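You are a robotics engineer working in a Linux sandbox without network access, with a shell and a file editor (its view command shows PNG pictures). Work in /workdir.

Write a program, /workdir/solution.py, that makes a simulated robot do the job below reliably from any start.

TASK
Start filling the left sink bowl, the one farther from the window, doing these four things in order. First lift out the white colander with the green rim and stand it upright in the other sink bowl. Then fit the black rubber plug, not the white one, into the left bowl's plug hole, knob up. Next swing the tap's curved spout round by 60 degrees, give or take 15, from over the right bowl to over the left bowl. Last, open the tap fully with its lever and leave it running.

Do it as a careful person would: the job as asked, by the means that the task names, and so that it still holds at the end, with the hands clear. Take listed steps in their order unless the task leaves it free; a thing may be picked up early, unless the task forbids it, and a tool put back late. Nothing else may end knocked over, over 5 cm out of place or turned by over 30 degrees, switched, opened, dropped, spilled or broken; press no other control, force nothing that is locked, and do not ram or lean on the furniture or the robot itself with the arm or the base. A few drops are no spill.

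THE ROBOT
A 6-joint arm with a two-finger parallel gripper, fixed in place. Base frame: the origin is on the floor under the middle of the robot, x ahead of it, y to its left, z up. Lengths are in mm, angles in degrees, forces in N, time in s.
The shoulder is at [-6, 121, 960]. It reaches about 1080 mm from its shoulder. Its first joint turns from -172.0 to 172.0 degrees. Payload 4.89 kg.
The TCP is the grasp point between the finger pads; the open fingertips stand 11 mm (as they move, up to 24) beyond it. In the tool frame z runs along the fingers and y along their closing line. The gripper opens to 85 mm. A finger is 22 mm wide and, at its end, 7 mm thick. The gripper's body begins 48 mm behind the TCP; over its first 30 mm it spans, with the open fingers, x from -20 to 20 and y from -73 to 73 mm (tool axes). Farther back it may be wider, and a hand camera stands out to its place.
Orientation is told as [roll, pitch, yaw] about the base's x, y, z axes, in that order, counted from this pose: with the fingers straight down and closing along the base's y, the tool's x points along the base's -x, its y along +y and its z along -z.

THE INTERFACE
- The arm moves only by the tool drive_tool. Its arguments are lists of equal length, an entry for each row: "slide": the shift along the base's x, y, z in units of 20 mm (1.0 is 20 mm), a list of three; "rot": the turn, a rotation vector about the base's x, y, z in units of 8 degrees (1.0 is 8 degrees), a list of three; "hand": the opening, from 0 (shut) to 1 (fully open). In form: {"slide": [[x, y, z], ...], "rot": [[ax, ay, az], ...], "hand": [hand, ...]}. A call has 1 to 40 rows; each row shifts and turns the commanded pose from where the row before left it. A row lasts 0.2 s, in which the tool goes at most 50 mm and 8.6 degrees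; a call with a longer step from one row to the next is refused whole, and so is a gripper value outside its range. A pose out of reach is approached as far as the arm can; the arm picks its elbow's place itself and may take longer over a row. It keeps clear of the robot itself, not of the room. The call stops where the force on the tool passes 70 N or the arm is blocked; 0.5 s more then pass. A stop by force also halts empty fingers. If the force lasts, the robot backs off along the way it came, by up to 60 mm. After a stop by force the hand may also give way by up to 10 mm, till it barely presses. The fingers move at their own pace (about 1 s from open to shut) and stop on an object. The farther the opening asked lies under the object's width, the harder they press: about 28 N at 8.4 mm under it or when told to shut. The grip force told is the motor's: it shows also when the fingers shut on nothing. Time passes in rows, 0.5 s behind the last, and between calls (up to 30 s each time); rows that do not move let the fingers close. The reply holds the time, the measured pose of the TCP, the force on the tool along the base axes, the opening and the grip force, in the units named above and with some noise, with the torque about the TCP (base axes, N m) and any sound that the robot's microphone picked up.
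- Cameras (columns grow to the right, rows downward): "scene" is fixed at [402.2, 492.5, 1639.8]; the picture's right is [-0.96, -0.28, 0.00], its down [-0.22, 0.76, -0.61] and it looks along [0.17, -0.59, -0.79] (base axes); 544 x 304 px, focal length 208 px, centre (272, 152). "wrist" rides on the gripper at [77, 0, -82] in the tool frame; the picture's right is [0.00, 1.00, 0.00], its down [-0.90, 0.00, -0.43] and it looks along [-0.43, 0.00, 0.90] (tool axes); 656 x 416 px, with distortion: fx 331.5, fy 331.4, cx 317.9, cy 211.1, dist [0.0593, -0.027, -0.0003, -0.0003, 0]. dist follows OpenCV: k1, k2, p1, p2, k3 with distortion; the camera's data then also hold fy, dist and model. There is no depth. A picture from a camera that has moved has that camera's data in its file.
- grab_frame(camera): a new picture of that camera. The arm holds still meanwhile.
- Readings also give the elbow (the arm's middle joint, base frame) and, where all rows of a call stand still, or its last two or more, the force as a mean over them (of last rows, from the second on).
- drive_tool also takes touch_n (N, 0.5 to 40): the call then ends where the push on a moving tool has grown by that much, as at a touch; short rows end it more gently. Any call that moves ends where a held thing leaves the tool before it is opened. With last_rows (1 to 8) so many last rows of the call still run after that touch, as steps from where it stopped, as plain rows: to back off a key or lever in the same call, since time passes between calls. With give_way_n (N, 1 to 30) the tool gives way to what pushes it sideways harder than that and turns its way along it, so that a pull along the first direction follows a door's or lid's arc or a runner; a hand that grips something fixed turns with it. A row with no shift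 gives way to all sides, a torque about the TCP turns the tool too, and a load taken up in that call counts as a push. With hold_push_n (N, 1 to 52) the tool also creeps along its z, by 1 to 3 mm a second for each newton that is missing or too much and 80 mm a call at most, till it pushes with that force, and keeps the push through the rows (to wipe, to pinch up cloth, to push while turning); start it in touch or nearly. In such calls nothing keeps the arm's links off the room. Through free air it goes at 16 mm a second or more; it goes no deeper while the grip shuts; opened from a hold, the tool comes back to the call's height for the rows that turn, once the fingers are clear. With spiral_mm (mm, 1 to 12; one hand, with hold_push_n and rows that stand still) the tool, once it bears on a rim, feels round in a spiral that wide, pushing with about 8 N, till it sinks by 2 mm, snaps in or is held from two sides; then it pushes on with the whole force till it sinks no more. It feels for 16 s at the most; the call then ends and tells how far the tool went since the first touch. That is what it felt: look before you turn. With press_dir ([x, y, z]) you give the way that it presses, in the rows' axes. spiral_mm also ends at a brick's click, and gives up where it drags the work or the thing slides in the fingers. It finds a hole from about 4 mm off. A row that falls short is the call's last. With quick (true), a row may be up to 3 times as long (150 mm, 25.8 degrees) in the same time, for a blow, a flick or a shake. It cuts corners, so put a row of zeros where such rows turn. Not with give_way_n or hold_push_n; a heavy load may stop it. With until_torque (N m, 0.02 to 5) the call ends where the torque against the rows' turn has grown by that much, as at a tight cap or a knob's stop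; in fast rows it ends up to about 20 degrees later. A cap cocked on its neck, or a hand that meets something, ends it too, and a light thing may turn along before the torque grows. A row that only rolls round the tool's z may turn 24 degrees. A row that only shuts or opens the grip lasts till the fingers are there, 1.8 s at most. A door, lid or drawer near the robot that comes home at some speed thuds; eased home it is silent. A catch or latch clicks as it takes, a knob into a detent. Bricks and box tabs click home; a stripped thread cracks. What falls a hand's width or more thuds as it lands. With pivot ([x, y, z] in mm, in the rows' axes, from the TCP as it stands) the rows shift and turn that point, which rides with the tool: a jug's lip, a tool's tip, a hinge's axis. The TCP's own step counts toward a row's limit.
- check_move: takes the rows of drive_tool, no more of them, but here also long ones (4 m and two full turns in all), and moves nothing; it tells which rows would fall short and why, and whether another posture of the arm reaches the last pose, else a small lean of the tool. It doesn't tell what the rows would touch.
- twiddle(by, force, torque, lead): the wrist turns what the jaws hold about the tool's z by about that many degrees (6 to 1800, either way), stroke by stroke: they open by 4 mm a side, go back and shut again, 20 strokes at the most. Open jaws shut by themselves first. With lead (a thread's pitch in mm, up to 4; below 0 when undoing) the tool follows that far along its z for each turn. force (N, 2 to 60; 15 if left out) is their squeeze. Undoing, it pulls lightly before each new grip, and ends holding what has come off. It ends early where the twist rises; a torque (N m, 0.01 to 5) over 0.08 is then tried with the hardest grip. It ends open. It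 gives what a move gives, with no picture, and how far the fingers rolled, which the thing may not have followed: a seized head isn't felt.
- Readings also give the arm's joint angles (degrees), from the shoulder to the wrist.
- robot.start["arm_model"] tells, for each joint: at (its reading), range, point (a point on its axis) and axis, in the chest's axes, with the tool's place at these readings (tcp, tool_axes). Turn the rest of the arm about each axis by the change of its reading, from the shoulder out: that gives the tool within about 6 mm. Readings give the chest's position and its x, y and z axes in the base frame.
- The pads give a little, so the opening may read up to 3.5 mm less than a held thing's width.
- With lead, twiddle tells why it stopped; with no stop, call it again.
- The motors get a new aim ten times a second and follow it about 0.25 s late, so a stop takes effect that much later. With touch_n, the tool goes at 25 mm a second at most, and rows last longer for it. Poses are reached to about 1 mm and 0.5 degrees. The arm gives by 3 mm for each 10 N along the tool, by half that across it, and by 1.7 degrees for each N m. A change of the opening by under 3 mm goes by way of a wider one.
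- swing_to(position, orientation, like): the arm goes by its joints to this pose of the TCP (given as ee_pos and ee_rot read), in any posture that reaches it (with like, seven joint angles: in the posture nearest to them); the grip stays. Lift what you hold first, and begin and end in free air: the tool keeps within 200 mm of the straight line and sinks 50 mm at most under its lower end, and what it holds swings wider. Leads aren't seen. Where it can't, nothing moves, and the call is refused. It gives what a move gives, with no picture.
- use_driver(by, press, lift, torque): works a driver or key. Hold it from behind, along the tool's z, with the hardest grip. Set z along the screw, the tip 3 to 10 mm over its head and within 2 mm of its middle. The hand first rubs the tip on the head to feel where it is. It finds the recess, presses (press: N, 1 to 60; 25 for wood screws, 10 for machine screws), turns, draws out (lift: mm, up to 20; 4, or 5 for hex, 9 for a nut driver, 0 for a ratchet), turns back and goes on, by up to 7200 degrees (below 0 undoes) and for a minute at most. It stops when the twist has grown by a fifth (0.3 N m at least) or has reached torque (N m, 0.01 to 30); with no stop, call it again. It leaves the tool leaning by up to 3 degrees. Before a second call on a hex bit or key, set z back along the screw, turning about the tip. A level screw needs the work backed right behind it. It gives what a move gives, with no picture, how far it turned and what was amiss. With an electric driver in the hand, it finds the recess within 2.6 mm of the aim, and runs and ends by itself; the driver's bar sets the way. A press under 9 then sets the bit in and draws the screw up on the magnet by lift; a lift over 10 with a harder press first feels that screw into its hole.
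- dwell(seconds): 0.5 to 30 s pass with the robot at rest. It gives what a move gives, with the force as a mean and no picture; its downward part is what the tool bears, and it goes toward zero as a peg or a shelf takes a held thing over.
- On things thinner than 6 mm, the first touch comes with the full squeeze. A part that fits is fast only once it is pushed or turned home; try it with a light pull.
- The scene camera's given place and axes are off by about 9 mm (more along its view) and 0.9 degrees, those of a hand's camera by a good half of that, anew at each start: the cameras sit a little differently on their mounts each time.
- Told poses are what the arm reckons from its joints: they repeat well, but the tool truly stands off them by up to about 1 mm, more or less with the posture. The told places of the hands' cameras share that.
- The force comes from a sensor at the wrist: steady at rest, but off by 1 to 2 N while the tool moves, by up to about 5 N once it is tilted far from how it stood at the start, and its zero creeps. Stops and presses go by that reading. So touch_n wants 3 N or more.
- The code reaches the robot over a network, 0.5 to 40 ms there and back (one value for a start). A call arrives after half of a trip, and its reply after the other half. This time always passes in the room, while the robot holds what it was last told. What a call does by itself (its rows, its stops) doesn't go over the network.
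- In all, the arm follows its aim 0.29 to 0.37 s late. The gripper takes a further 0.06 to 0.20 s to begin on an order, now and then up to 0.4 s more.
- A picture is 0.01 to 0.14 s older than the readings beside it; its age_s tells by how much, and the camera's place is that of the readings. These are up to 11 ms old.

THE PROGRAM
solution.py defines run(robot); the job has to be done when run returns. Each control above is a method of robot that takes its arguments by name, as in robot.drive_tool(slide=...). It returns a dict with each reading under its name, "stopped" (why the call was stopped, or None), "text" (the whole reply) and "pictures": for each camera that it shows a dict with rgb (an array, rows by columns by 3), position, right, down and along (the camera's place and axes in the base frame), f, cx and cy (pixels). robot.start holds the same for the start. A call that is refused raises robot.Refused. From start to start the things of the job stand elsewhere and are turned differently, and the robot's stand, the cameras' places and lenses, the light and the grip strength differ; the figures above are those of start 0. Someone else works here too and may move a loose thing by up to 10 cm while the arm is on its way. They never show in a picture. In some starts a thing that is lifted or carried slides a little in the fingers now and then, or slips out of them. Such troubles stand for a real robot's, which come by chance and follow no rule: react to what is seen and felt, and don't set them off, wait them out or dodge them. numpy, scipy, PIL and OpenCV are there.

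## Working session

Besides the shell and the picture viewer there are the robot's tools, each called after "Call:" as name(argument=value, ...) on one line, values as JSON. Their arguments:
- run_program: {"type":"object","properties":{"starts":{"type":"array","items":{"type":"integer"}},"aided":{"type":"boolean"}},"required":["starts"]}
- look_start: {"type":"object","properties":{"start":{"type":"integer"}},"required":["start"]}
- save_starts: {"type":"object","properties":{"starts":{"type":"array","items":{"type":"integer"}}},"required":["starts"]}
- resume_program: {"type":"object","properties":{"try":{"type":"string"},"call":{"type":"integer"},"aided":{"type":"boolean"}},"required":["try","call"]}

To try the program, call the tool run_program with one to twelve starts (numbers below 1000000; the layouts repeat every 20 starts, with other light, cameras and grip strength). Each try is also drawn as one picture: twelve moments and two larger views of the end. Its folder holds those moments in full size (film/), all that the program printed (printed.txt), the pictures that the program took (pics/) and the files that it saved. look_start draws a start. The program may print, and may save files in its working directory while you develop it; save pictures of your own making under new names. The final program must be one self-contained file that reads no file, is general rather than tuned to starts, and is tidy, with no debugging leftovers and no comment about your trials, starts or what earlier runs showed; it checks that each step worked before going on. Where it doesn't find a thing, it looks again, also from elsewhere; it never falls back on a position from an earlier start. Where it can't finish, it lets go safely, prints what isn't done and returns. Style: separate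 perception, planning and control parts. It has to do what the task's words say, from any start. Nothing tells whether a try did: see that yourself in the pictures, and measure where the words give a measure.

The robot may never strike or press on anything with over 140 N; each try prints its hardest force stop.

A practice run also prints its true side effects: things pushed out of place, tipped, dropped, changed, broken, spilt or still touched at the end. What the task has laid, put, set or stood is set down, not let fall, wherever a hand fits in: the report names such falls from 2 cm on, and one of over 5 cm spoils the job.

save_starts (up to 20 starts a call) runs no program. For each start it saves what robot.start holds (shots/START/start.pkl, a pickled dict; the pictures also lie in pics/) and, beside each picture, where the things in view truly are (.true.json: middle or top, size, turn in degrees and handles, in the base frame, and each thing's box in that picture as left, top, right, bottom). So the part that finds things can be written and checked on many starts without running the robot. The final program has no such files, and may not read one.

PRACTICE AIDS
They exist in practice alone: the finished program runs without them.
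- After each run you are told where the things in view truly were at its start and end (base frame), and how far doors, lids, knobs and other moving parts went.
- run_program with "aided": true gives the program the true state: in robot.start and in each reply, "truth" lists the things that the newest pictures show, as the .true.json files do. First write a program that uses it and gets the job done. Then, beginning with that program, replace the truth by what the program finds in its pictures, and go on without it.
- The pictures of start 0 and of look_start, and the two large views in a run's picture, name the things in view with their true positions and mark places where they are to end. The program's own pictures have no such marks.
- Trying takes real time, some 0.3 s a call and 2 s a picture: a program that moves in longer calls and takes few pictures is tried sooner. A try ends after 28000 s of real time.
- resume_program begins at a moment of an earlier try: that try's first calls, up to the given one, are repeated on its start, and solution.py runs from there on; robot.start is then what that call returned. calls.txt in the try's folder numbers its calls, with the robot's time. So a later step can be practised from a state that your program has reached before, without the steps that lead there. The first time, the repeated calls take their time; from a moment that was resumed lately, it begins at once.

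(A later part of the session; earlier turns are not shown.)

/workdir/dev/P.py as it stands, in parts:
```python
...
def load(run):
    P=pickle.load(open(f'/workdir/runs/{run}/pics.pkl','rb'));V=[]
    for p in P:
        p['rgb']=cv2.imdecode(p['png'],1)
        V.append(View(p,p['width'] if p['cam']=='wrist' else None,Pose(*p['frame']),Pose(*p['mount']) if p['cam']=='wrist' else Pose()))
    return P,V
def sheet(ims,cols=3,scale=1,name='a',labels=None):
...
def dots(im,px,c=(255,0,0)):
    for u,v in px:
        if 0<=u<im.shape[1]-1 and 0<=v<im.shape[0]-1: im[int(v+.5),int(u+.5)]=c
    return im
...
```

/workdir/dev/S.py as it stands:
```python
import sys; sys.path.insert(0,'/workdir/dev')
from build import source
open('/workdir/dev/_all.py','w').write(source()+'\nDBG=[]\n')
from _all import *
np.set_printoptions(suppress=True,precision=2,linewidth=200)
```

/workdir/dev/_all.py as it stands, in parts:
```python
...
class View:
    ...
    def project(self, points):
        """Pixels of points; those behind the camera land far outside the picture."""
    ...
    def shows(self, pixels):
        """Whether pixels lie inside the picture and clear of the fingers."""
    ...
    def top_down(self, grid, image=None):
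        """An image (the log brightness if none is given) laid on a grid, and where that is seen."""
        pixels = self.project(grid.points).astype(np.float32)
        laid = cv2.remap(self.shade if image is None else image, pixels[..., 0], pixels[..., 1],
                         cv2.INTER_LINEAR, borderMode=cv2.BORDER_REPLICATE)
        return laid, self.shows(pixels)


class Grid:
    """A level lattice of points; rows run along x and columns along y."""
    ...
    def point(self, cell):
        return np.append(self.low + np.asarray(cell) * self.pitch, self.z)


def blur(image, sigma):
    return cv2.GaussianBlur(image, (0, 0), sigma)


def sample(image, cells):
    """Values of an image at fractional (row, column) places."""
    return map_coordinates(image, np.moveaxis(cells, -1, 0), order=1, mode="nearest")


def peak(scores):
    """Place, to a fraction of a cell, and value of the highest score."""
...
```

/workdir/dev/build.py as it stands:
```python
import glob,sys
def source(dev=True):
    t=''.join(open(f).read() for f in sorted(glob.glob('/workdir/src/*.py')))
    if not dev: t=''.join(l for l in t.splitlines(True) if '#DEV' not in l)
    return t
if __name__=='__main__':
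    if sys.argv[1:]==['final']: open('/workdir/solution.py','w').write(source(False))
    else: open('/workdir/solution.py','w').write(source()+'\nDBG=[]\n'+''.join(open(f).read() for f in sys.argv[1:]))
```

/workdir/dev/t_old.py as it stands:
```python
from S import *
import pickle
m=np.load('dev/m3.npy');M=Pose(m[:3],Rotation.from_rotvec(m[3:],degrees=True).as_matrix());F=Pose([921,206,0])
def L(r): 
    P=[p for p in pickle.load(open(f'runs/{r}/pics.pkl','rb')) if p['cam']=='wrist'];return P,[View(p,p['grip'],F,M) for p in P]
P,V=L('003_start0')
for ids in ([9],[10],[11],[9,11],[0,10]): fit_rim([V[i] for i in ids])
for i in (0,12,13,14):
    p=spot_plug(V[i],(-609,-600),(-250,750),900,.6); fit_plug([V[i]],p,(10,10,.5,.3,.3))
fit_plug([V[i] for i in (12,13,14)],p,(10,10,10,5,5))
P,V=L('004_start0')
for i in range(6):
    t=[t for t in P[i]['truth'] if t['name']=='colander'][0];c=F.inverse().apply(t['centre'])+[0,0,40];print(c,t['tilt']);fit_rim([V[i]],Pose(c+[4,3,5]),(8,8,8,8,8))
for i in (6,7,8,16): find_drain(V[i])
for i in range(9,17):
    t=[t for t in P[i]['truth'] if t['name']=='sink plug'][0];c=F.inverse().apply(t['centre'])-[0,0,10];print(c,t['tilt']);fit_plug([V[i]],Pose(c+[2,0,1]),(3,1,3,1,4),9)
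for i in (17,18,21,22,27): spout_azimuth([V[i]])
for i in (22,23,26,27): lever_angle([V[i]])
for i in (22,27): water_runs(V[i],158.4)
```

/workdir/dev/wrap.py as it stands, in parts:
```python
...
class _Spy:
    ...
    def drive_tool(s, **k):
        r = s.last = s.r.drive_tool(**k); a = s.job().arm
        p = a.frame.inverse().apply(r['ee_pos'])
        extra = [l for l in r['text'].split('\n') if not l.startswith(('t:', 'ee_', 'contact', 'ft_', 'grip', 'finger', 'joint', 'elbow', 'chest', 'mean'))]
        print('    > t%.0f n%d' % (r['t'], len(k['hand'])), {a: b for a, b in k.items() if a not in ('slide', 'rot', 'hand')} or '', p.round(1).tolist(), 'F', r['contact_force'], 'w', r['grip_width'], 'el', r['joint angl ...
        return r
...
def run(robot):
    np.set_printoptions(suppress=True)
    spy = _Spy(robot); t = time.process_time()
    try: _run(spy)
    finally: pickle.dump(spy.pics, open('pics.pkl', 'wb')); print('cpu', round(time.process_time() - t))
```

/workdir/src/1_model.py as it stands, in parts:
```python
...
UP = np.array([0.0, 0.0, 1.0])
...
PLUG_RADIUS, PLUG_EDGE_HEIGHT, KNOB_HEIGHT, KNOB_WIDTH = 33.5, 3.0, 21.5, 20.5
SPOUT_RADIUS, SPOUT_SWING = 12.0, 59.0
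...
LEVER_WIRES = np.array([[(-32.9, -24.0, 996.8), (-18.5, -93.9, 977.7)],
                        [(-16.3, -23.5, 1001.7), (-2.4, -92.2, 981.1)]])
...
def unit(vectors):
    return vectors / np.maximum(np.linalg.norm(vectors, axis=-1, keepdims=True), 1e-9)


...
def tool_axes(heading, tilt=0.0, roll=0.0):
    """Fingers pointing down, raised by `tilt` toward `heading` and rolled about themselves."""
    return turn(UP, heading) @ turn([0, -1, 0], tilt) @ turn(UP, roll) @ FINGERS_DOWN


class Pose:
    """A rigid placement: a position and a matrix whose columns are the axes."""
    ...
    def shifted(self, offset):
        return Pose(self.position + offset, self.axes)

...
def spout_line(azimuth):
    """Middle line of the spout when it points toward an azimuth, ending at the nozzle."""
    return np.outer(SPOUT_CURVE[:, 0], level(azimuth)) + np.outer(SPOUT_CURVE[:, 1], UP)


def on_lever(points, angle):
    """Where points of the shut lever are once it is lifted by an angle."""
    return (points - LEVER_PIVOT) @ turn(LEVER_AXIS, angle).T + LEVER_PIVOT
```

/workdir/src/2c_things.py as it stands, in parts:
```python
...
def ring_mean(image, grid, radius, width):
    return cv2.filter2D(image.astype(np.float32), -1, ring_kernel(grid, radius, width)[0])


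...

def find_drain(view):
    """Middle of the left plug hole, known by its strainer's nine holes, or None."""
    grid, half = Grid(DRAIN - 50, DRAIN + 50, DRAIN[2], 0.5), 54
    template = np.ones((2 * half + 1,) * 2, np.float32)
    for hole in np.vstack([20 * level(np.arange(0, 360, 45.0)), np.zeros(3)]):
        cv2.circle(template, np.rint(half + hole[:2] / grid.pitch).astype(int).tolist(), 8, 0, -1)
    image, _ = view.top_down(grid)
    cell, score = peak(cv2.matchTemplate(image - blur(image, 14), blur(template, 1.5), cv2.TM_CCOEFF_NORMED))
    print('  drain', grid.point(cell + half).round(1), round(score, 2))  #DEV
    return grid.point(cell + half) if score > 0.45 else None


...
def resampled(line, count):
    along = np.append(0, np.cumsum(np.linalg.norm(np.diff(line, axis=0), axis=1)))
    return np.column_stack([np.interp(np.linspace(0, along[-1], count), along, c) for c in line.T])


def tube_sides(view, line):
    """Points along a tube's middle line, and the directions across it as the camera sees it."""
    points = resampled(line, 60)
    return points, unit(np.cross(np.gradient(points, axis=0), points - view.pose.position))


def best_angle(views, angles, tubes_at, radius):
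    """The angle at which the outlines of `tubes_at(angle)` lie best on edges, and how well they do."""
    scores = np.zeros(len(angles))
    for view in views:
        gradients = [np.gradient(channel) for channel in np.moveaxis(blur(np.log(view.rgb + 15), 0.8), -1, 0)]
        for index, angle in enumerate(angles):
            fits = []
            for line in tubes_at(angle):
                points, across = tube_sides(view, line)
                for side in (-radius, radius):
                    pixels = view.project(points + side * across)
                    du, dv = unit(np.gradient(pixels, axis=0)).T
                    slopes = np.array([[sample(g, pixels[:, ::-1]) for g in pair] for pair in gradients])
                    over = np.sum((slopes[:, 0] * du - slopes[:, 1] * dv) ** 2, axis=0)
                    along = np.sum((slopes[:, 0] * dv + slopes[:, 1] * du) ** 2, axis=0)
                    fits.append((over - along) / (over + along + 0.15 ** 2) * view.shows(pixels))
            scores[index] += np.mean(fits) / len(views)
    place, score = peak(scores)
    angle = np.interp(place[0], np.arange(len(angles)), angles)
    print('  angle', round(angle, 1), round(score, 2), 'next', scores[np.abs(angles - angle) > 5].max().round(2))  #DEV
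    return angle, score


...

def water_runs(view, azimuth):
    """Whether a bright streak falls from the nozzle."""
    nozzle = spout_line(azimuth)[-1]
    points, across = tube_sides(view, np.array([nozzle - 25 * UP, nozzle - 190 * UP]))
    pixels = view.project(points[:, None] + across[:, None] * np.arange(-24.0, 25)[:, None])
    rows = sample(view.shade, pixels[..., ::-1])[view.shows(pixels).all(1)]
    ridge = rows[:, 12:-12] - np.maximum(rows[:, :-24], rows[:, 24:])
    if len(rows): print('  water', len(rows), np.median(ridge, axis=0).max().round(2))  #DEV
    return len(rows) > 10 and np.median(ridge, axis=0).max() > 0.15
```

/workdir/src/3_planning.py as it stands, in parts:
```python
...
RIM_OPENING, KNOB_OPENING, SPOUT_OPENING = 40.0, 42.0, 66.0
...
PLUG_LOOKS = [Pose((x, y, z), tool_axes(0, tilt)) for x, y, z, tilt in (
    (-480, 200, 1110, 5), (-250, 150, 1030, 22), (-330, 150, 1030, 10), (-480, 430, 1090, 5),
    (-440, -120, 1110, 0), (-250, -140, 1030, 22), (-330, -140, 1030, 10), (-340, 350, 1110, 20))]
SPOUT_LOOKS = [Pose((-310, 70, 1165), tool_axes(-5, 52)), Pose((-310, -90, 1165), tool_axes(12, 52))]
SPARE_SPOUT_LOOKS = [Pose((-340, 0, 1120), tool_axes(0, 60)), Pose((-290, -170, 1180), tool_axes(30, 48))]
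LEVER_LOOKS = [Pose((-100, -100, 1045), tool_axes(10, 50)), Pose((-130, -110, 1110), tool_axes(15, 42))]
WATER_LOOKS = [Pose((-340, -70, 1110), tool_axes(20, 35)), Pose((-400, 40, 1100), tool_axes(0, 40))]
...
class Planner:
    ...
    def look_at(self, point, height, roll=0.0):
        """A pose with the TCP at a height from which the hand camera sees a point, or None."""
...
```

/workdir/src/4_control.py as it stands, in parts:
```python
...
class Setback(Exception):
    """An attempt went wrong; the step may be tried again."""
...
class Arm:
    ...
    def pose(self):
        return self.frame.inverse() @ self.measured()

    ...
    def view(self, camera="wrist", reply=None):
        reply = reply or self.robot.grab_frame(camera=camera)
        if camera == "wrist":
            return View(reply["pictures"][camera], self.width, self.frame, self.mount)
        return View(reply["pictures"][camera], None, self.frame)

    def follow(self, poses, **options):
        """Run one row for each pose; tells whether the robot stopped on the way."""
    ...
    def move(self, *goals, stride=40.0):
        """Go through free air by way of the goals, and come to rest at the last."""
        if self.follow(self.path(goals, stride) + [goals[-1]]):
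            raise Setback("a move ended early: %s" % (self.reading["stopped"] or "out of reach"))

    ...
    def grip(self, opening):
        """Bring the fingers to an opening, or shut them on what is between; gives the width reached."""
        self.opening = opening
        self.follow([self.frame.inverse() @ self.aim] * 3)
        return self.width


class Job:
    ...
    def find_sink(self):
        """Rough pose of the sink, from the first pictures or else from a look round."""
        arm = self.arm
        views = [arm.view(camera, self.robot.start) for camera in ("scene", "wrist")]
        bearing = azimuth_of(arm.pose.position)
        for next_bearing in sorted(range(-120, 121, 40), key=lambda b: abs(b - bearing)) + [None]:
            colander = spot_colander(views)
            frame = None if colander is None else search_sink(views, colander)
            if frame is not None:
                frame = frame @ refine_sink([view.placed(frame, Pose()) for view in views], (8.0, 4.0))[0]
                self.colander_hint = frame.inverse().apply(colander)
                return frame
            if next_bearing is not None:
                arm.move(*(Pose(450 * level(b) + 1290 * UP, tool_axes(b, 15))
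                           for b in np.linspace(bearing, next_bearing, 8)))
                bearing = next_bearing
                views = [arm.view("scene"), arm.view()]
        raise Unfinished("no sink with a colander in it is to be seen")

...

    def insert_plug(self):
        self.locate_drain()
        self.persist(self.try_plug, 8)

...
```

```bash
cd /workdir && sed -n '/Done: stand/,/Done: swing/p' runs/008_start0/printed.txt | sed 's/nder \[[^]]*\] t[0-9]* //' | cut -c1-400
```

```text
Done: stand the colander in the right bowl
  chosen 0.0
    > t64 n16  [-137.4, 166.7, 899.9] F [-1.8, -0.1, 1.0] w 40.0 el 54.5 plug [-554, 92, 913] t0 
    # pic 17 ['locate_drain', 'look_at'] plug [-554, 92, 913] t0
  drain [-151.7  153.7  749. ] 0.93
    > t68 n14  [-478.6, 200.5, 1110.2] F [-0.7, -0.3, 0.2] w 40.0 el 90.2 plug [-554, 92, 913] t0 
    # pic 18 ['try_plug', 'find_plug'] plug [-554, 92, 913] t0
  spot plug [-548.6   94.6  903. ] 0.67
  spot plug [-337.  -200.9  758. ] 0.35
  chosen 0.0
    > t70 n9  [-538.0, 105.7, 1073.4] F [-0.8, 0.1, 0.0] w 40.0 el 107.0 plug [-554, 92, 913] t0 
    # pic 19 ['plug_near', 'look_at'] plug [-554, 92, 913] t0
  spot plug [-552.5   93.1  903. ] 0.99
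  spot plug [-212.1 -120.6  758. ] 0.34
  chosen 0.0
    > t73 n9  [-522.6, 94.3, 1012.6] F [-0.7, -0.1, 0.4] w 40.0 el 113.9 plug [-554, 92, 913] t0 
    # pic 20 ['plug_near', 'look_at'] plug [-554, 92, 913] t0
  chosen 0.0
    > t76 n12  [-541.6, 121.1, 1012.8] F [-0.2, -0.2, 0.2] w 40.0 el 113.2 plug [-554, 92, 913] t0 
    # pic 21 ['plug_near', 'look_at'] plug [-554, 92, 913] t0
  spot plug [-552.5   93.   903. ] 0.99
  spot plug [-307.8  101.   758. ] 0.21
  plug [-553.2   91.5  904.6] 0.9 1.0 [116, 120]
  chosen 3.0
    > t78 n7  [-554.4, 90.5, 1005.8] F [-0.9, 0.1, 0.2] w 42.2 el 125.2 plug [-554, 92, 913] t0 
    # pic 22 ['try_plug', 'pick_plug'] plug [-554, 92, 913] t0
  plug [-553.5   91.   904.2] 0.4 0.99 [120]
  chosen 3.0
    > t80 n5  [-555.0, 90.4, 960.8] F [-0.8, 0.1, 0.3] w 42.2 el 130.1 plug [-554, 92, 913] t0 
    > t81 n2  [-554.8, 89.2, 961.1] F [-0.7, -0.4, 1.1] w 42.2 el 130.3 plug [-554, 92, 913] t0 
    # pic 23 ['try_plug', 'pick_plug'] plug [-554, 92, 913] t0
  plug [-553.7   90.7  903.9] 0.5 0.97 [92]
    > t84 n9 {'touch_n': 6.0} [-554.5, 89.2, 935.8] F [-1.1, -0.3, 1.0] w 42.2 el 132.7 plug [-554, 92, 913] t0 
    > t86 n3  [-554.6, 89.2, 936.0] F [-0.8, -0.2, 0.8] w 20.4 el 132.7 plug [-553, 91, 913] t0 HELD[2, 0, 23] 
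    > t87 n6  [-553.8, 89.2, 977.6] F [-1.4, 0.4, -0.3] w 20.4 el 128.5 plug [-552, 91, 955] t0 HELD[1, 0, 23] 
    # pic 24 ['try_plug', 'held_plug'] plug [-552, 91, 955] t0
  plug [-551.4   90.3  944. ] 1.9 1.0 [49]
  held [ 3.4 -1.  33.5] change [array([-0.6, -1. ,  0.7]), array([-0.1, -1.9,  0. ])]
  chosen 0.4
    > t92 n18  [-153.4, 152.6, 977.3] F [-0.7, -0.3, -1.4] w 20.4 el 66.2 plug [-151, 154, 954] t0 HELD[1, 0, 23] 
    # pic 25 ['try_plug', 'held_plug'] plug [-151, 154, 954] t0
  plug [-151.   152.9  943.7] 1.0 0.88 [49]
  held [ 3.5 -1.1 33.5] change [array([-0.5, -1.1,  0.7]), array([-0.1, -1.2,  0. ])]
    > t94 n10  [-153.2, 152.7, 810.8] F [-1.1, 0.0, 0.3] w 20.4 el 75.9 plug [-151, 154, 788] t0 HELD[2, 0, 23] 
    # pic 26 ['try_plug', 'held_plug'] plug [-151, 154, 788] t0
  plug [-150.6  153.1  776.4] 3.2 0.65 [48]
  held [ 3.6 -1.1 34.3] change [array([-0.4, -1.1,  1.5]), array([-0.4, -3. ,  0.1])]
    > t96 n2  [-153.1, 152.8, 799.0] F [-1.5, -0.1, 0.3] w 20.4 el 76.2 plug [-151, 154, 776] t0 HELD[2, 0, 23] 
    > t96 n2  [-153.1, 152.9, 798.9] F [-1.3, 0.0, -1.0] w 20.4 el 76.2 plug [-151, 154, 776] t0 HELD[2, 0, 23] 
    > t100 n16 {'touch_n': 10.0} [-153.5, 153.0, 785.3] F [-2.0, -0.9, 0.5] w 20.4 el 76.5 plug [-151, 154, 763] t0 HELD[1, 0, 22] stopped in row 14: the force on the tool changed by as much as was asked; the commanded pose now lies on the row's line, as far along as the tool got
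seat at [-0.4  0.2  0.3]
    # pic 27 ['persist', 'try_plug'] plug [-151, 154, 763] t0
    > t105 n5 {'hold_push_n': 20.0, 'spiral_mm': 4.0, 'press_dir': [0, 0, -1]} [-156.1, 152.9, 785.4] F [-0.8, -0.7, 1.6] w 20.4 el 77.4 plug [-154, 154, 763] t0 HELD[2, 0, 22] the tool went since the first touch: [-2.5, 0.0, -0.1] | stopped in row 5: it sank and bears again, or is held from two sides; the commanded pose is n
t: 105.4
ee_pos: [763.1, 361.8, 785.4]
ee_rot: [-0.6, -10.4, 30.2]
contact_force: [-0.8, -0.7, 1.6]
mean force: [-0.66, -1.38, 7.57]
ft_torque: [0.09, -0.06, 0.01]
grip_width: 20.4
finger_force: 27.7
joint angles: [16.9, 49.1, 0.0, 77.4, 136.8, 88.2, -13.0]
elbow: [364.9, 100.0, 1238.0]
joints allow a turn about the tool's z of: [180.0, -160.0]
the tool went since the first touch: [-2.5, 0.0, -0.1]
chest position: [0.0, -0.0, 959.8]
chest axes: [[1.0, 0.0, 0.0], [0.0, 1.0, 0.0], [0.0, 0.0, 1.0]]
stopped in row 5: it sank and bears again, or is held from two sides; the commanded pose is now the measured one
    # pic 28 ['persist', 'try_plug'] plug [-154, 154, 763] t0
    > t108 n9 {'touch_n': 30.0} [-156.2, 153.2, 793.9] F [-1.5, -0.3, -0.7] w 20.4 el 77.2 plug [-154, 154, 771] t0 HELD[2, 0, 23] 
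t: 107.9
ee_pos: [763.0, 362.1, 793.9]
ee_rot: [-0.6, -10.4, 30.1]
contact_force: [-1.5, -0.3, -0.7]
ft_torque: [0.04, -0.2, -0.03]
grip_width: 20.4
finger_force: 27.5
joint angles: [16.9, 48.4, 0.0, 77.2, 135.9, 88.2, -13.0]
elbow: [361.9, 99.0, 1242.0]
joints allow a turn about the tool's z of: [180.0, -160.0]
chest position: [0.0, -0.0, 959.8]
chest axes: [[1.0, 0.0, 0.0], [0.0, 1.0, 0.0], [0.0, 0.0, 1.0]]
    > t111 n14 {'touch_n': 10.0} [-154.5, 153.6, 785.1] F [-0.4, 0.1, 0.8] w 20.4 el 76.6 plug [-152, 155, 763] t0 HELD[1, 0, 22] stopped in row 11: the force on the tool changed by as much as was asked; the commanded pose now lies on the row's line, as far along as the tool got
    > t112 n3  [-154.4, 153.5, 784.4] F [-1.3, -0.1, 0.4] w 42.2 el 76.6 plug [-152, 155, 762] t0 
    > t114 n5  [-154.8, 153.8, 843.8] F [-1.0, -0.5, 0.0] w 42.2 el 75.1 plug [-152, 155, 762] t0 
    # pic 29 ['persist', 'try_plug'] plug [-152, 155, 762] t0
  chosen 0.0
    > t118 n16  [-128.4, 148.2, 879.3] F [-0.4, -0.6, 0.3] w 42.2 el 56.4 plug [-152, 155, 762] t0 
    # pic 30 ['try_plug', 'look_at'] plug [-152, 155, 762] t0
  plug [-158.   153.1  764.1] 17.2 0.37 [120, 107]
Done: fit the black plug
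    > t121 n10  [-310.4, 147.6, 1009.2] F [-0.8, 0.1, 0.1] w 85.1 el 82.6 plug [-152, 155, 762] t0 
    > t123 n8  [-310.4, 69.6, 1164.3] F [-1.4, -0.1, -1.3] w 85.1 el 109.6 plug [-152, 155, 762] t0 
    # pic 31 ['find_spout', 'views_from'] plug [-152, 155, 762] t0
    > t124 n5  [-311.2, -90.4, 1164.2] F [-2.3, 0.0, -1.7] w 85.1 el 122.7 plug [-152, 155, 762] t0 
    # pic 32 ['find_spout', 'views_from'] plug [-152, 155, 762] t0
  angle 218.9 0.23 next 0.16
    > t127 n10  [-161.4, -131.2, 1136.9] F [-2.5, -2.0, -1.4] w 66.2 el 101.9 plug [-152, 155, 762] t0 
    > t130 n10 {'touch_n': 8.0} [-129.5, -105.3, 1107.8] F [-2.2, -2.2, -0.5] w 66.2 el 99.1 plug [-152, 155, 762] t0 
    > t132 n3  [-129.5, -105.3, 1107.7] F [-2.1, -2.3, -0.6] w 24.8 el 99.1 plug [-152, 155, 762] t0 
    > t140 n39 {'touch_n': 25.0} [-155.0, 56.1, 1107.7] F [4.5, -3.2, -1.3] w 24.8 el 90.7 plug [-152, 155, 762] t0 
    > t143 n3  [-155.0, 56.2, 1107.7] F [-1.0, -0.5, -2.0] w 65.5 el 90.7 plug [-152, 155, 762] t0 
    > t144 n6  [-224.3, 81.2, 1157.6] F [-1.1, -0.2, -1.4] w 65.5 el 94.3 plug [-152, 155, 762] t0 
    > t146 n5  [-309.8, 81.0, 1156.1] F [-0.3, 0.6, -1.4] w 85.1 el 105.1 plug [-152, 155, 762] t0 
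    > t147 n3  [-310.2, 69.8, 1163.4] F [-1.6, -0.5, -1.5] w 85.1 el 109.8 plug [-152, 155, 762] t0 
    # pic 33 ['find_spout', 'views_from'] plug [-152, 155, 762] t0
    > t149 n5  [-310.6, -90.4, 1163.4] F [-1.9, -0.6, -1.0] w 85.1 el 122.6 plug [-152, 155, 762] t0 
    # pic 34 ['find_spout', 'views_from'] plug [-152, 155, 762] t0
  angle 160.6 0.23 next 0.17
Done: swing the spout over the left bowl
```

```bash
cd /workdir && cat > dev/t2.py <<'E'
from P import *
ims=[]
for run,ids,az in (('008_start0',(5,6),217.4),('008_start0',(33,34),159.7),('008_start1',(5,6,7,8),217.4)):
    P,V=load(run)
    for i in ids:
        v=V[i];pts,ac=tube_sides(v,spout_line(az));c=v.project(pts).mean(0).astype(int)
        x0,y0=max(c[0]-110,0),max(c[1]-100,0)
        im=cv2.resize(P[i]['rgb'][y0:y0+170,x0:x0+220],None,fx=3,fy=3,interpolation=cv2.INTER_CUBIC)
        for s in(-12,12): dots(im,(v.project(pts+s*ac)-[x0,y0])*3+1,(0,255,0))
        ims.append(im)
sheet(ims,3)
E
python3 dev/t2.py
```

```text
(no output)
```

View /workdir/dev/a.png

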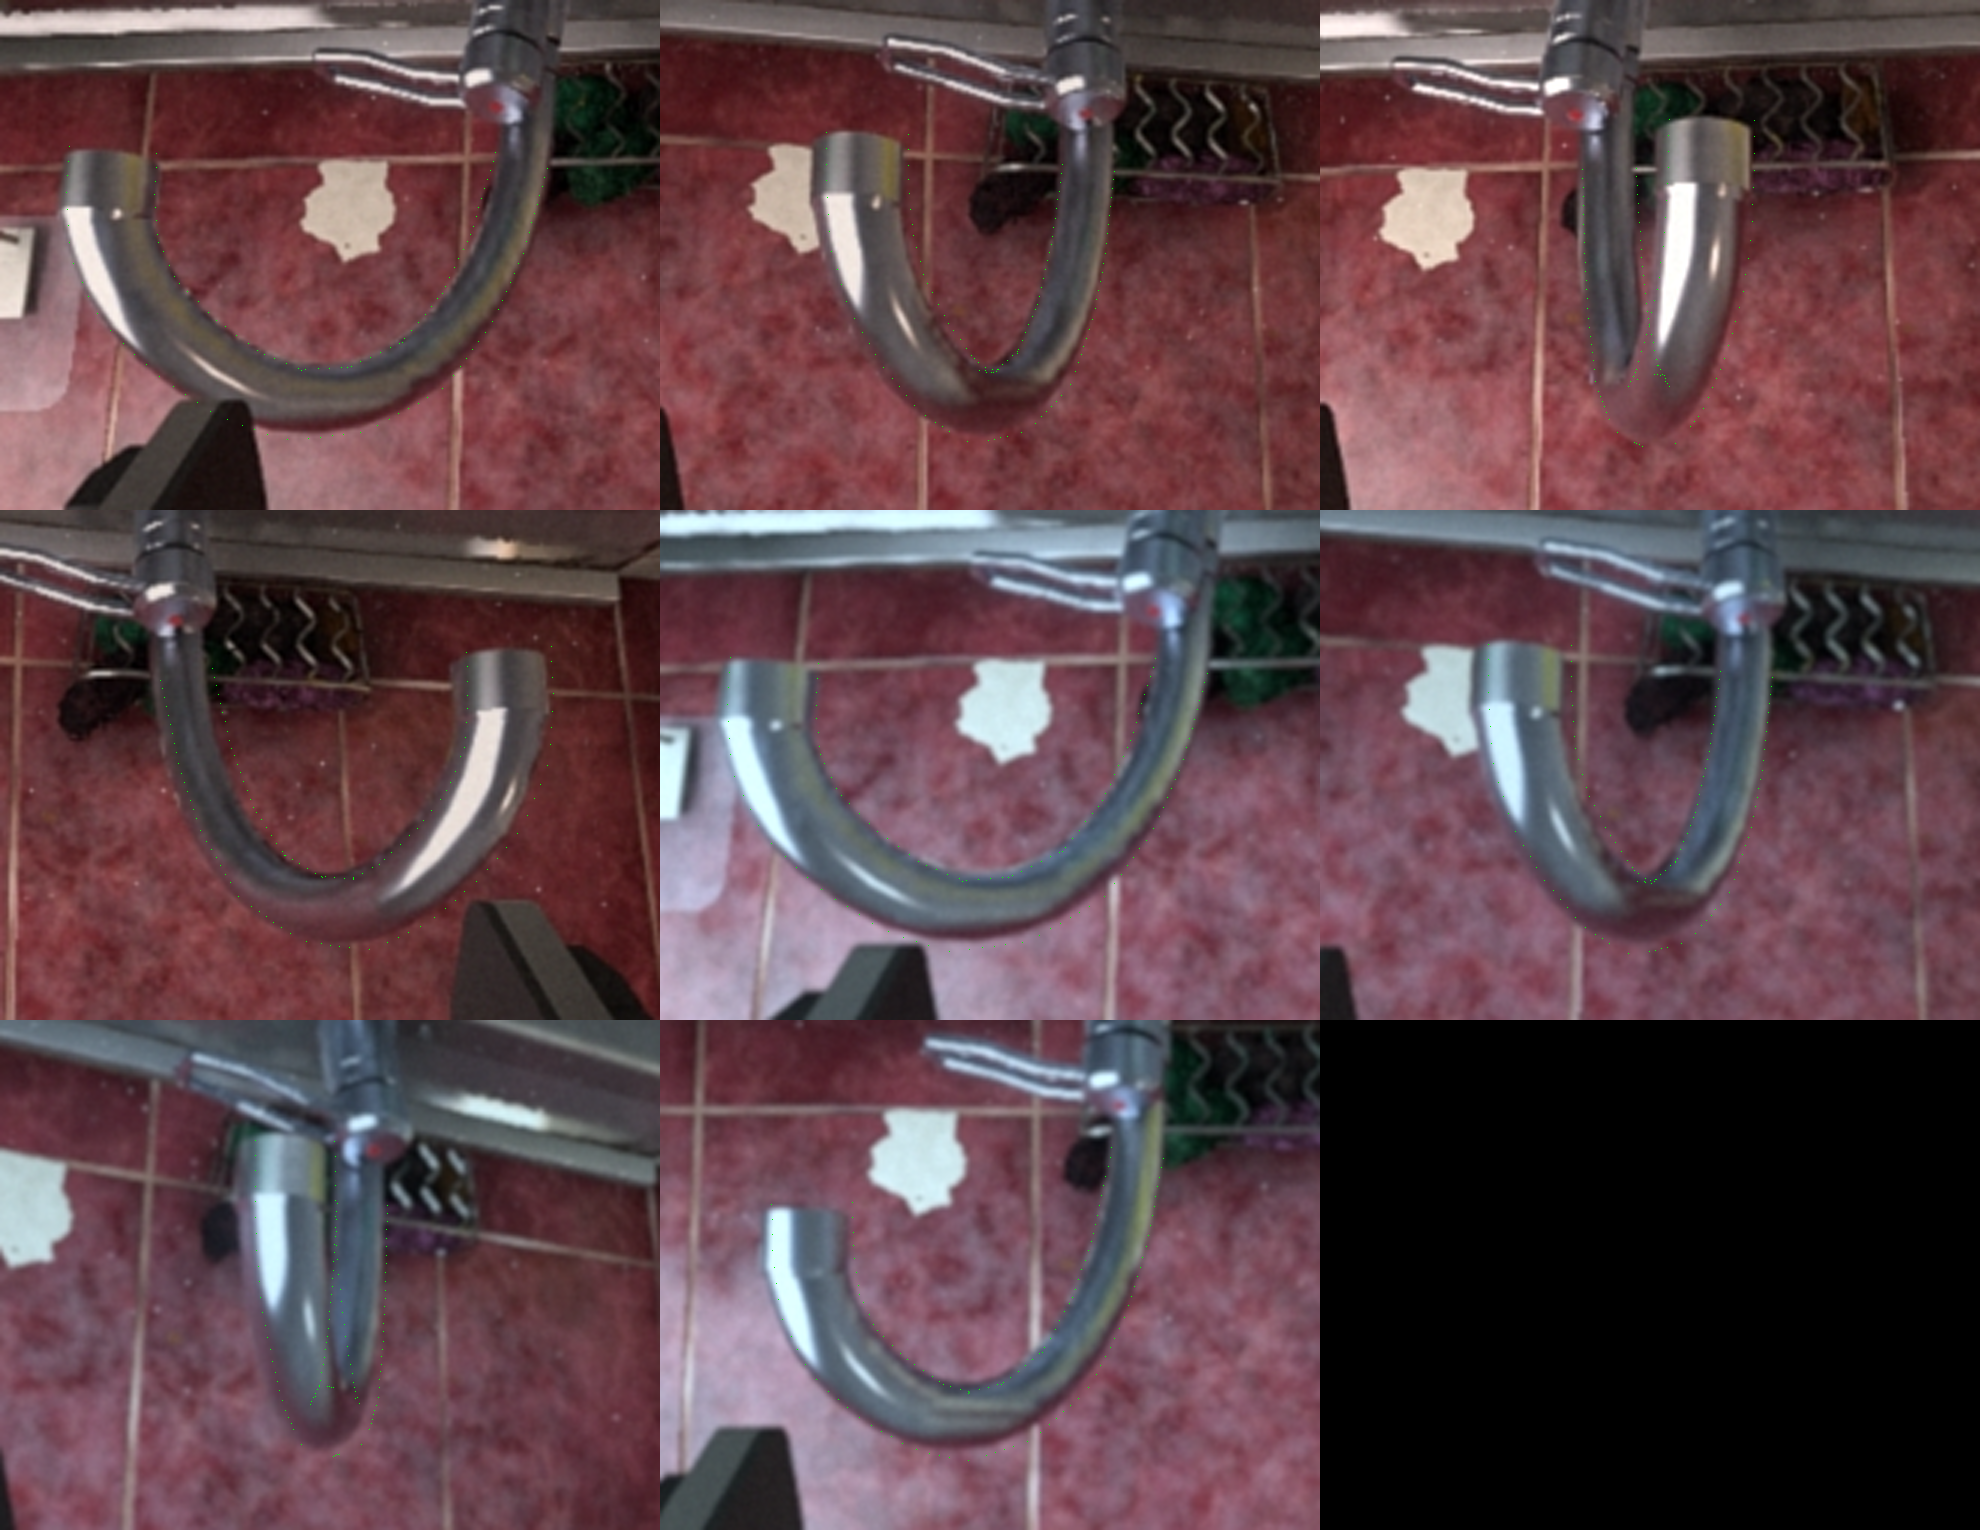

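```bash
cd /workdir && python3 dev/P.py 008_start0 3 1 18 21 23 24 25 26 27 29 30
```

```text
(no output)
```

View /workdir/dev/a.png

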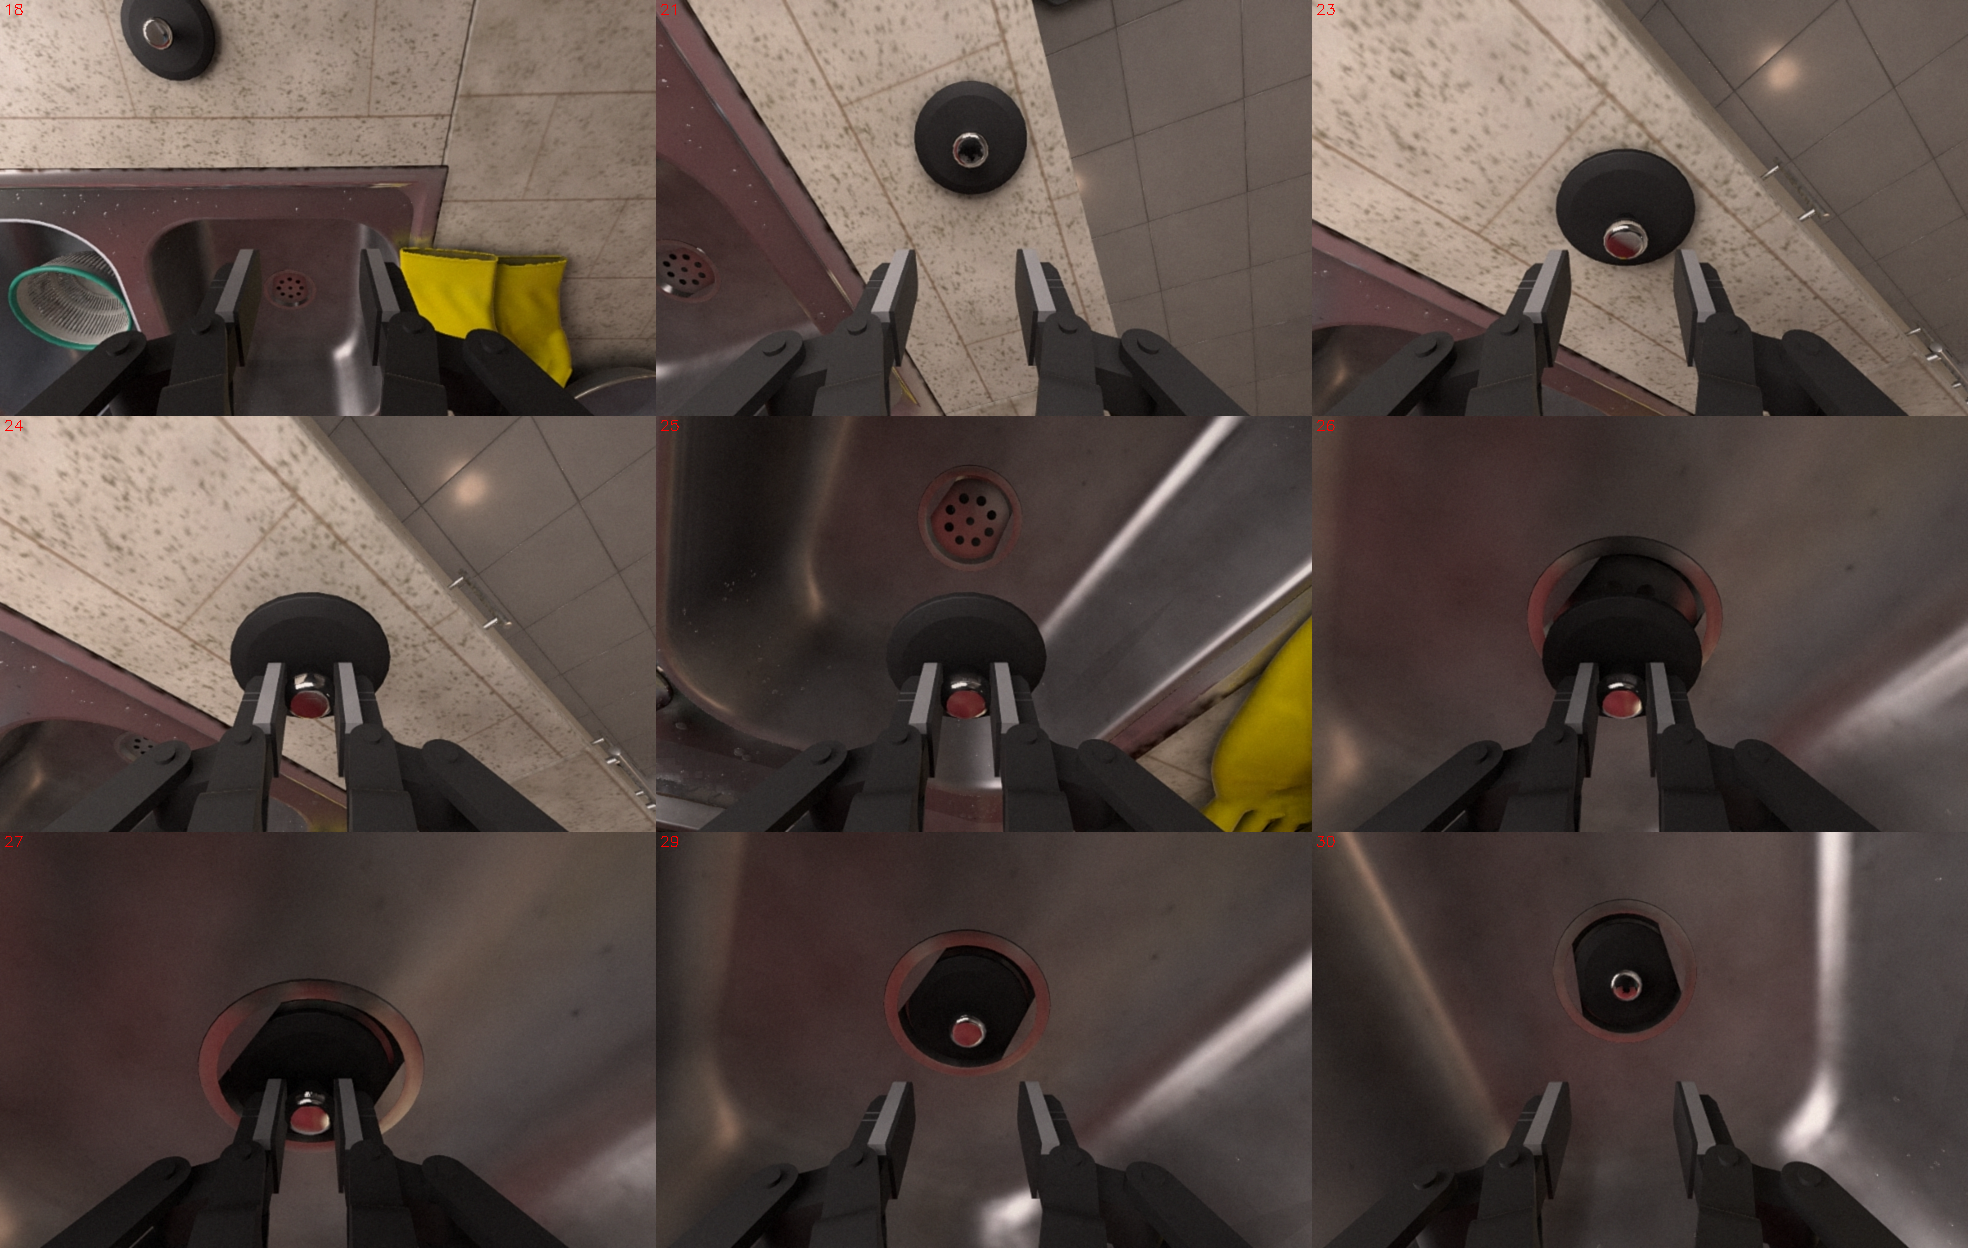

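```bash
cd /workdir && python3 - <<'E'
p='src/2c_things.py';t=open(p).read()
t=t.replace('''def find_drain(view):''','''def knob_ray(view, near):
    """Direction in which the camera sees the shiny knob against the black rubber, or None."""
    grid = Grid(near - 25, near + 25, near[2], 0.5)
    image, _ = view.top_down(grid)
    shiny = np.clip((blur(image, 1) - np.percentile(image, 20)) / 0.5, 0, 1)
    fits = ring_mean(shiny, grid, KNOB_WIDTH / 2 - 2, 1.2) - ring_mean(shiny, grid, KNOB_WIDTH / 2 + 3, 1.2)
    cell, score = peak(fits[20:-20, 20:-20])
    print('  knob', grid.point(cell + 20).round(1), round(score, 2))  #DEV
    return unit(grid.point(cell + 20) - view.pose.position) if score > 0.35 else None


def find_knob(views, near):
    """Middle of the plug's knob close to a point, from views of different sides, or None."""
    rays = [knob_ray(view, near) for view in views]
    if any(ray is None for ray in rays):
        return None
    across = [np.eye(3) - np.outer(ray, ray) for ray in rays]
    return np.linalg.solve(sum(across), sum(a @ view.pose.position for a, view in zip(across, views)))


def find_drain(view):''')
a=t.index('def best_angle');b=t.index('def water_runs')
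t=t[:a]+'''def tube_contrast(view, image, line, radius):
    """By how much an image stands out on a tube against what is just beside it, from -1 to 1."""
    points, across = tube_sides(view, line)
    offsets = np.array([-radius - 3.5, -0.65 * radius, 0, 0.65 * radius, radius + 3.5])
    pixels = view.project(points[:, None] + across[:, None] * offsets[:, None])
    values = sample(image, pixels[..., ::-1])
    steps = np.minimum(values[:, [1, 3]], values[:, [2]]) - values[:, [0, 4]]
    return np.mean(np.tanh(steps) * view.shows(pixels).all(1, keepdims=True))


def best_angle(angles, score_at, least):
    """The angle with the highest score, or None if that is under `least`."""
    scores = np.array([score_at(angle) for angle in angles])
    place, score = peak(scores)
    angle = np.interp(place[0], np.arange(len(angles)), angles)
    print('  angle', round(angle, 1), round(score, 2), 'next', scores[np.abs(angles - angle) > 8].max().round(2))  #DEV
    return angle if score > least else None


def spout_azimuth(views):
    """Which way the spout points, known by its grey against the red tiles, or None."""
    greys = [blur(np.log((view.rgb[..., 1] + 15) / (view.rgb[..., 0] + 15)), 0.8) / 0.3 for view in views]
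    return best_angle(np.arange(110, 250, 0.5), lambda angle: np.mean(
        [tube_contrast(view, grey, spout_line(angle)[3:], SPOUT_RADIUS) for view, grey in zip(views, greys)]), 0.3)


def lever_angle(views):
    """How far the lever is lifted, known by its two bright wires, or None."""
    lights = [np.log(view.rgb[..., 1] + 15) / 0.5 for view in views]
    return best_angle(np.arange(-6, 36, 0.5), lambda angle: np.mean(
        [tube_contrast(view, light, wire, 1.0) for view, light in zip(views, lights)
         for wire in on_lever(LEVER_WIRES, angle)]), 0.2)


'''+t[b:]
open(p,'w').write(t)
E
cat > dev/t3.py <<'E'
from P import *
ims=[]
for run,ids,az in (('008_start0',(5,6),217.4),('008_start0',(33,34),159.7),('008_start1',(5,6,7,8),217.4)):
    P,V=load(run)
    for i in ids: spout_azimuth([V[i]])
P,V=load('008_start0')
for ids in([35],[36],[35,36],[33],[34]): lever_angle([V[i] for i in ids])
print(find_knob([V[29],V[30]],np.array([-151.7,153.7,770.5])))
print(find_knob([V[20],V[21]],np.array([-553,91,921.5])))
print(find_knob([V[19],V[22]],np.array([-553,91,921.5])))
for i in (35,36):
    v=V[i];W=on_lever(LEVER_WIRES,28);c=v.project(W.reshape(-1,3)).mean(0).astype(int)
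    x0,y0=max(c[0]-130,0),max(c[1]-80,0)
    im=cv2.resize(P[i]['rgb'][y0:y0+170,x0:x0+260],None,fx=3,fy=3,interpolation=cv2.INTER_CUBIC)
    for w in W: dots(im,(v.project(resampled(w,100))-[x0,y0])*3+1,(0,255,0))
    ims.append(im)
sheet(ims,2)
E
python3 dev/t3.py;  python3 dev/t_old.py | tail -11
```

```text
  angle 218.5 0.26 next 0.09
  angle 218.3 0.42 next 0.0
  angle 160.4 0.13 next 0.1
  angle 161.6 0.43 next 0.08
  angle 219.4 0.24 next 0.08
  angle 218.6 0.37 next -0.0
  angle 249.5 0.12 next 0.06
  angle 221.0 0.3 next 0.22
  angle 29.3 0.13 next 0.01
  angle 28.9 0.26 next 0.09
  angle 29.3 0.19 next 0.03
  angle 1.8 0.7 next 0.06
  angle 2.1 0.63 next 0.06
  knob [-150.2  155.2  770.5] 0.87
  knob [-151.   154.   770.5] 0.72
[-151.88  154.23  773.62]
  knob [-552.    91.3  921.5] 0.49
  knob [-552.8   92.1  921.5] 0.61
[-553.02   91.32  925.18]
  knob [-552.4   91.9  921.5] 0.66
  knob [-551.8   92.1  921.5] 0.82
[-552.55   91.52  923.13]
  rim [-199.1  142.1  840.7] 0.6 1.0
  rim [-198.6  143.   838.5] 1.2 1.0
  rim [-201.5  142.6  843.5] 0.8 1.0
  rim [-199.4  142.5  839.9] 0.7 1.0
  rim [-198.8  142.4  837.4] 1.4 0.99Traceback (most recent call last):
  File "/workdir/dev/t_old.py", line 9, in <module>
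    p=spot_plug(V[i],(-609,-600),(-250,750),900,.6); fit_plug([V[i]],p,(10,10,.5,.3,.3))
TypeError: spot_plug() takes 1 positional argument but 5 were given
```

View /workdir/dev/a.png

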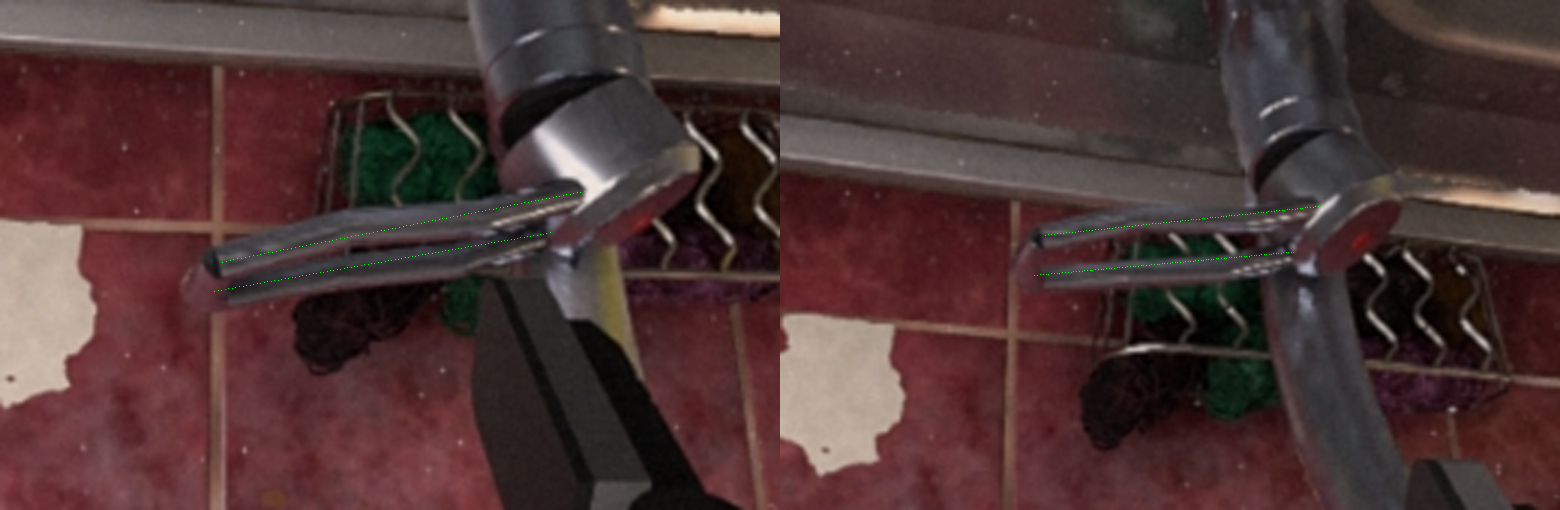

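```bash
cd /workdir && python3 - <<'E'
p='src/3_planning.py';t=open(p).read()
a=t.index('SPOUT_LOOKS = [Pose((-310, 70');b=t.index('LEVER_LOOKS')
t=t[:a]+'''SPOUT_LOOKS = [Pose((-315, 60, 1185), tool_axes(-5, 62)), Pose((-315, -80, 1185), tool_axes(12, 62))]
SPARE_SPOUT_LOOKS = [Pose((-340, 10, 1150), tool_axes(0, 68)), Pose((-300, -50, 1170), tool_axes(8, 66))]
'''+t[b:]
t=t.replace("(-480, 200, 1110, 5)","(-500, 200, 1110, -3)").replace("(-480, 430, 1090, 5)","(-520, 420, 1070, 3)")
open(p,'w').write(t)
p='src/2c_things.py';t=open(p).read()
t=t.replace("zip(views, greys)]), 0.3)","zip(views, greys)]), 0.2)").replace("angle)]), 0.2)","angle)]), 0.12)")
open(p,'w').write(t)
p='src/4_control.py';t=open(p).read()
a=t.index('        arm.view()\n        arm.follow([arm.pose] * 5');b=t.index('    def insert_plug')
t=t[:a]+'''        if arm.pose.position[2] > seat.position[2] + 1.8:
            arm.follow([arm.pose] * 5, hold_push_n=15.0, spiral_mm=7.0, press_dir=[0, 0, -1])
            print('seat at', (arm.pose.position - seat.position).round(1))  #DEV
        arm.grip(KNOB_OPENING)
        arm.move(arm.pose.shifted(45 * UP), stride=15.0)
        self.check_plug()

    def check_plug(self):
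        home = self.drain + (KNOB_HEIGHT + 2) * UP
        knob = find_knob([self.arm.view(), self.look_at(home, 850, -50)], home)
        if knob is not None: print('knob off', (knob - home).round(1))  #DEV
        if knob is None or np.linalg.norm(knob - home) > 5:
            self.plug_hint = self.drain
            raise Setback("the plug does not sit in its hole")

'''+t[b:]
open(p,'w').write(t)
p='dev/wrap.py';t=open(p).read()
t=t.replace("""    finally: pickle.dump(spy.pics, open('pics.pkl', 'wb')); print('cpu', round(time.process_time() - t))""","""    finally:
        pickle.dump(spy.pics, open('pics.pkl', 'wb')); print('cpu', round(time.process_time() - t))
        open('log.txt', 'w').write(''.join(_LOG))
import builtins, io
_LOG = []
def print(*a):
    s = io.StringIO(); builtins.print(*a, file=s); s = s.getvalue(); _LOG.append(s)
    if s.startswith(('Setback', 'Stopped', 'Done: open')): builtins.print(s, end='')
""")
t=t.replace("' | '.join(extra)[:150])","' | '.join(extra).split('; the commanded')[0][:250])")
open(p,'w').write(t)
E
python3 dev/build.py dev/wrap.py
```

```text
(no output)
```

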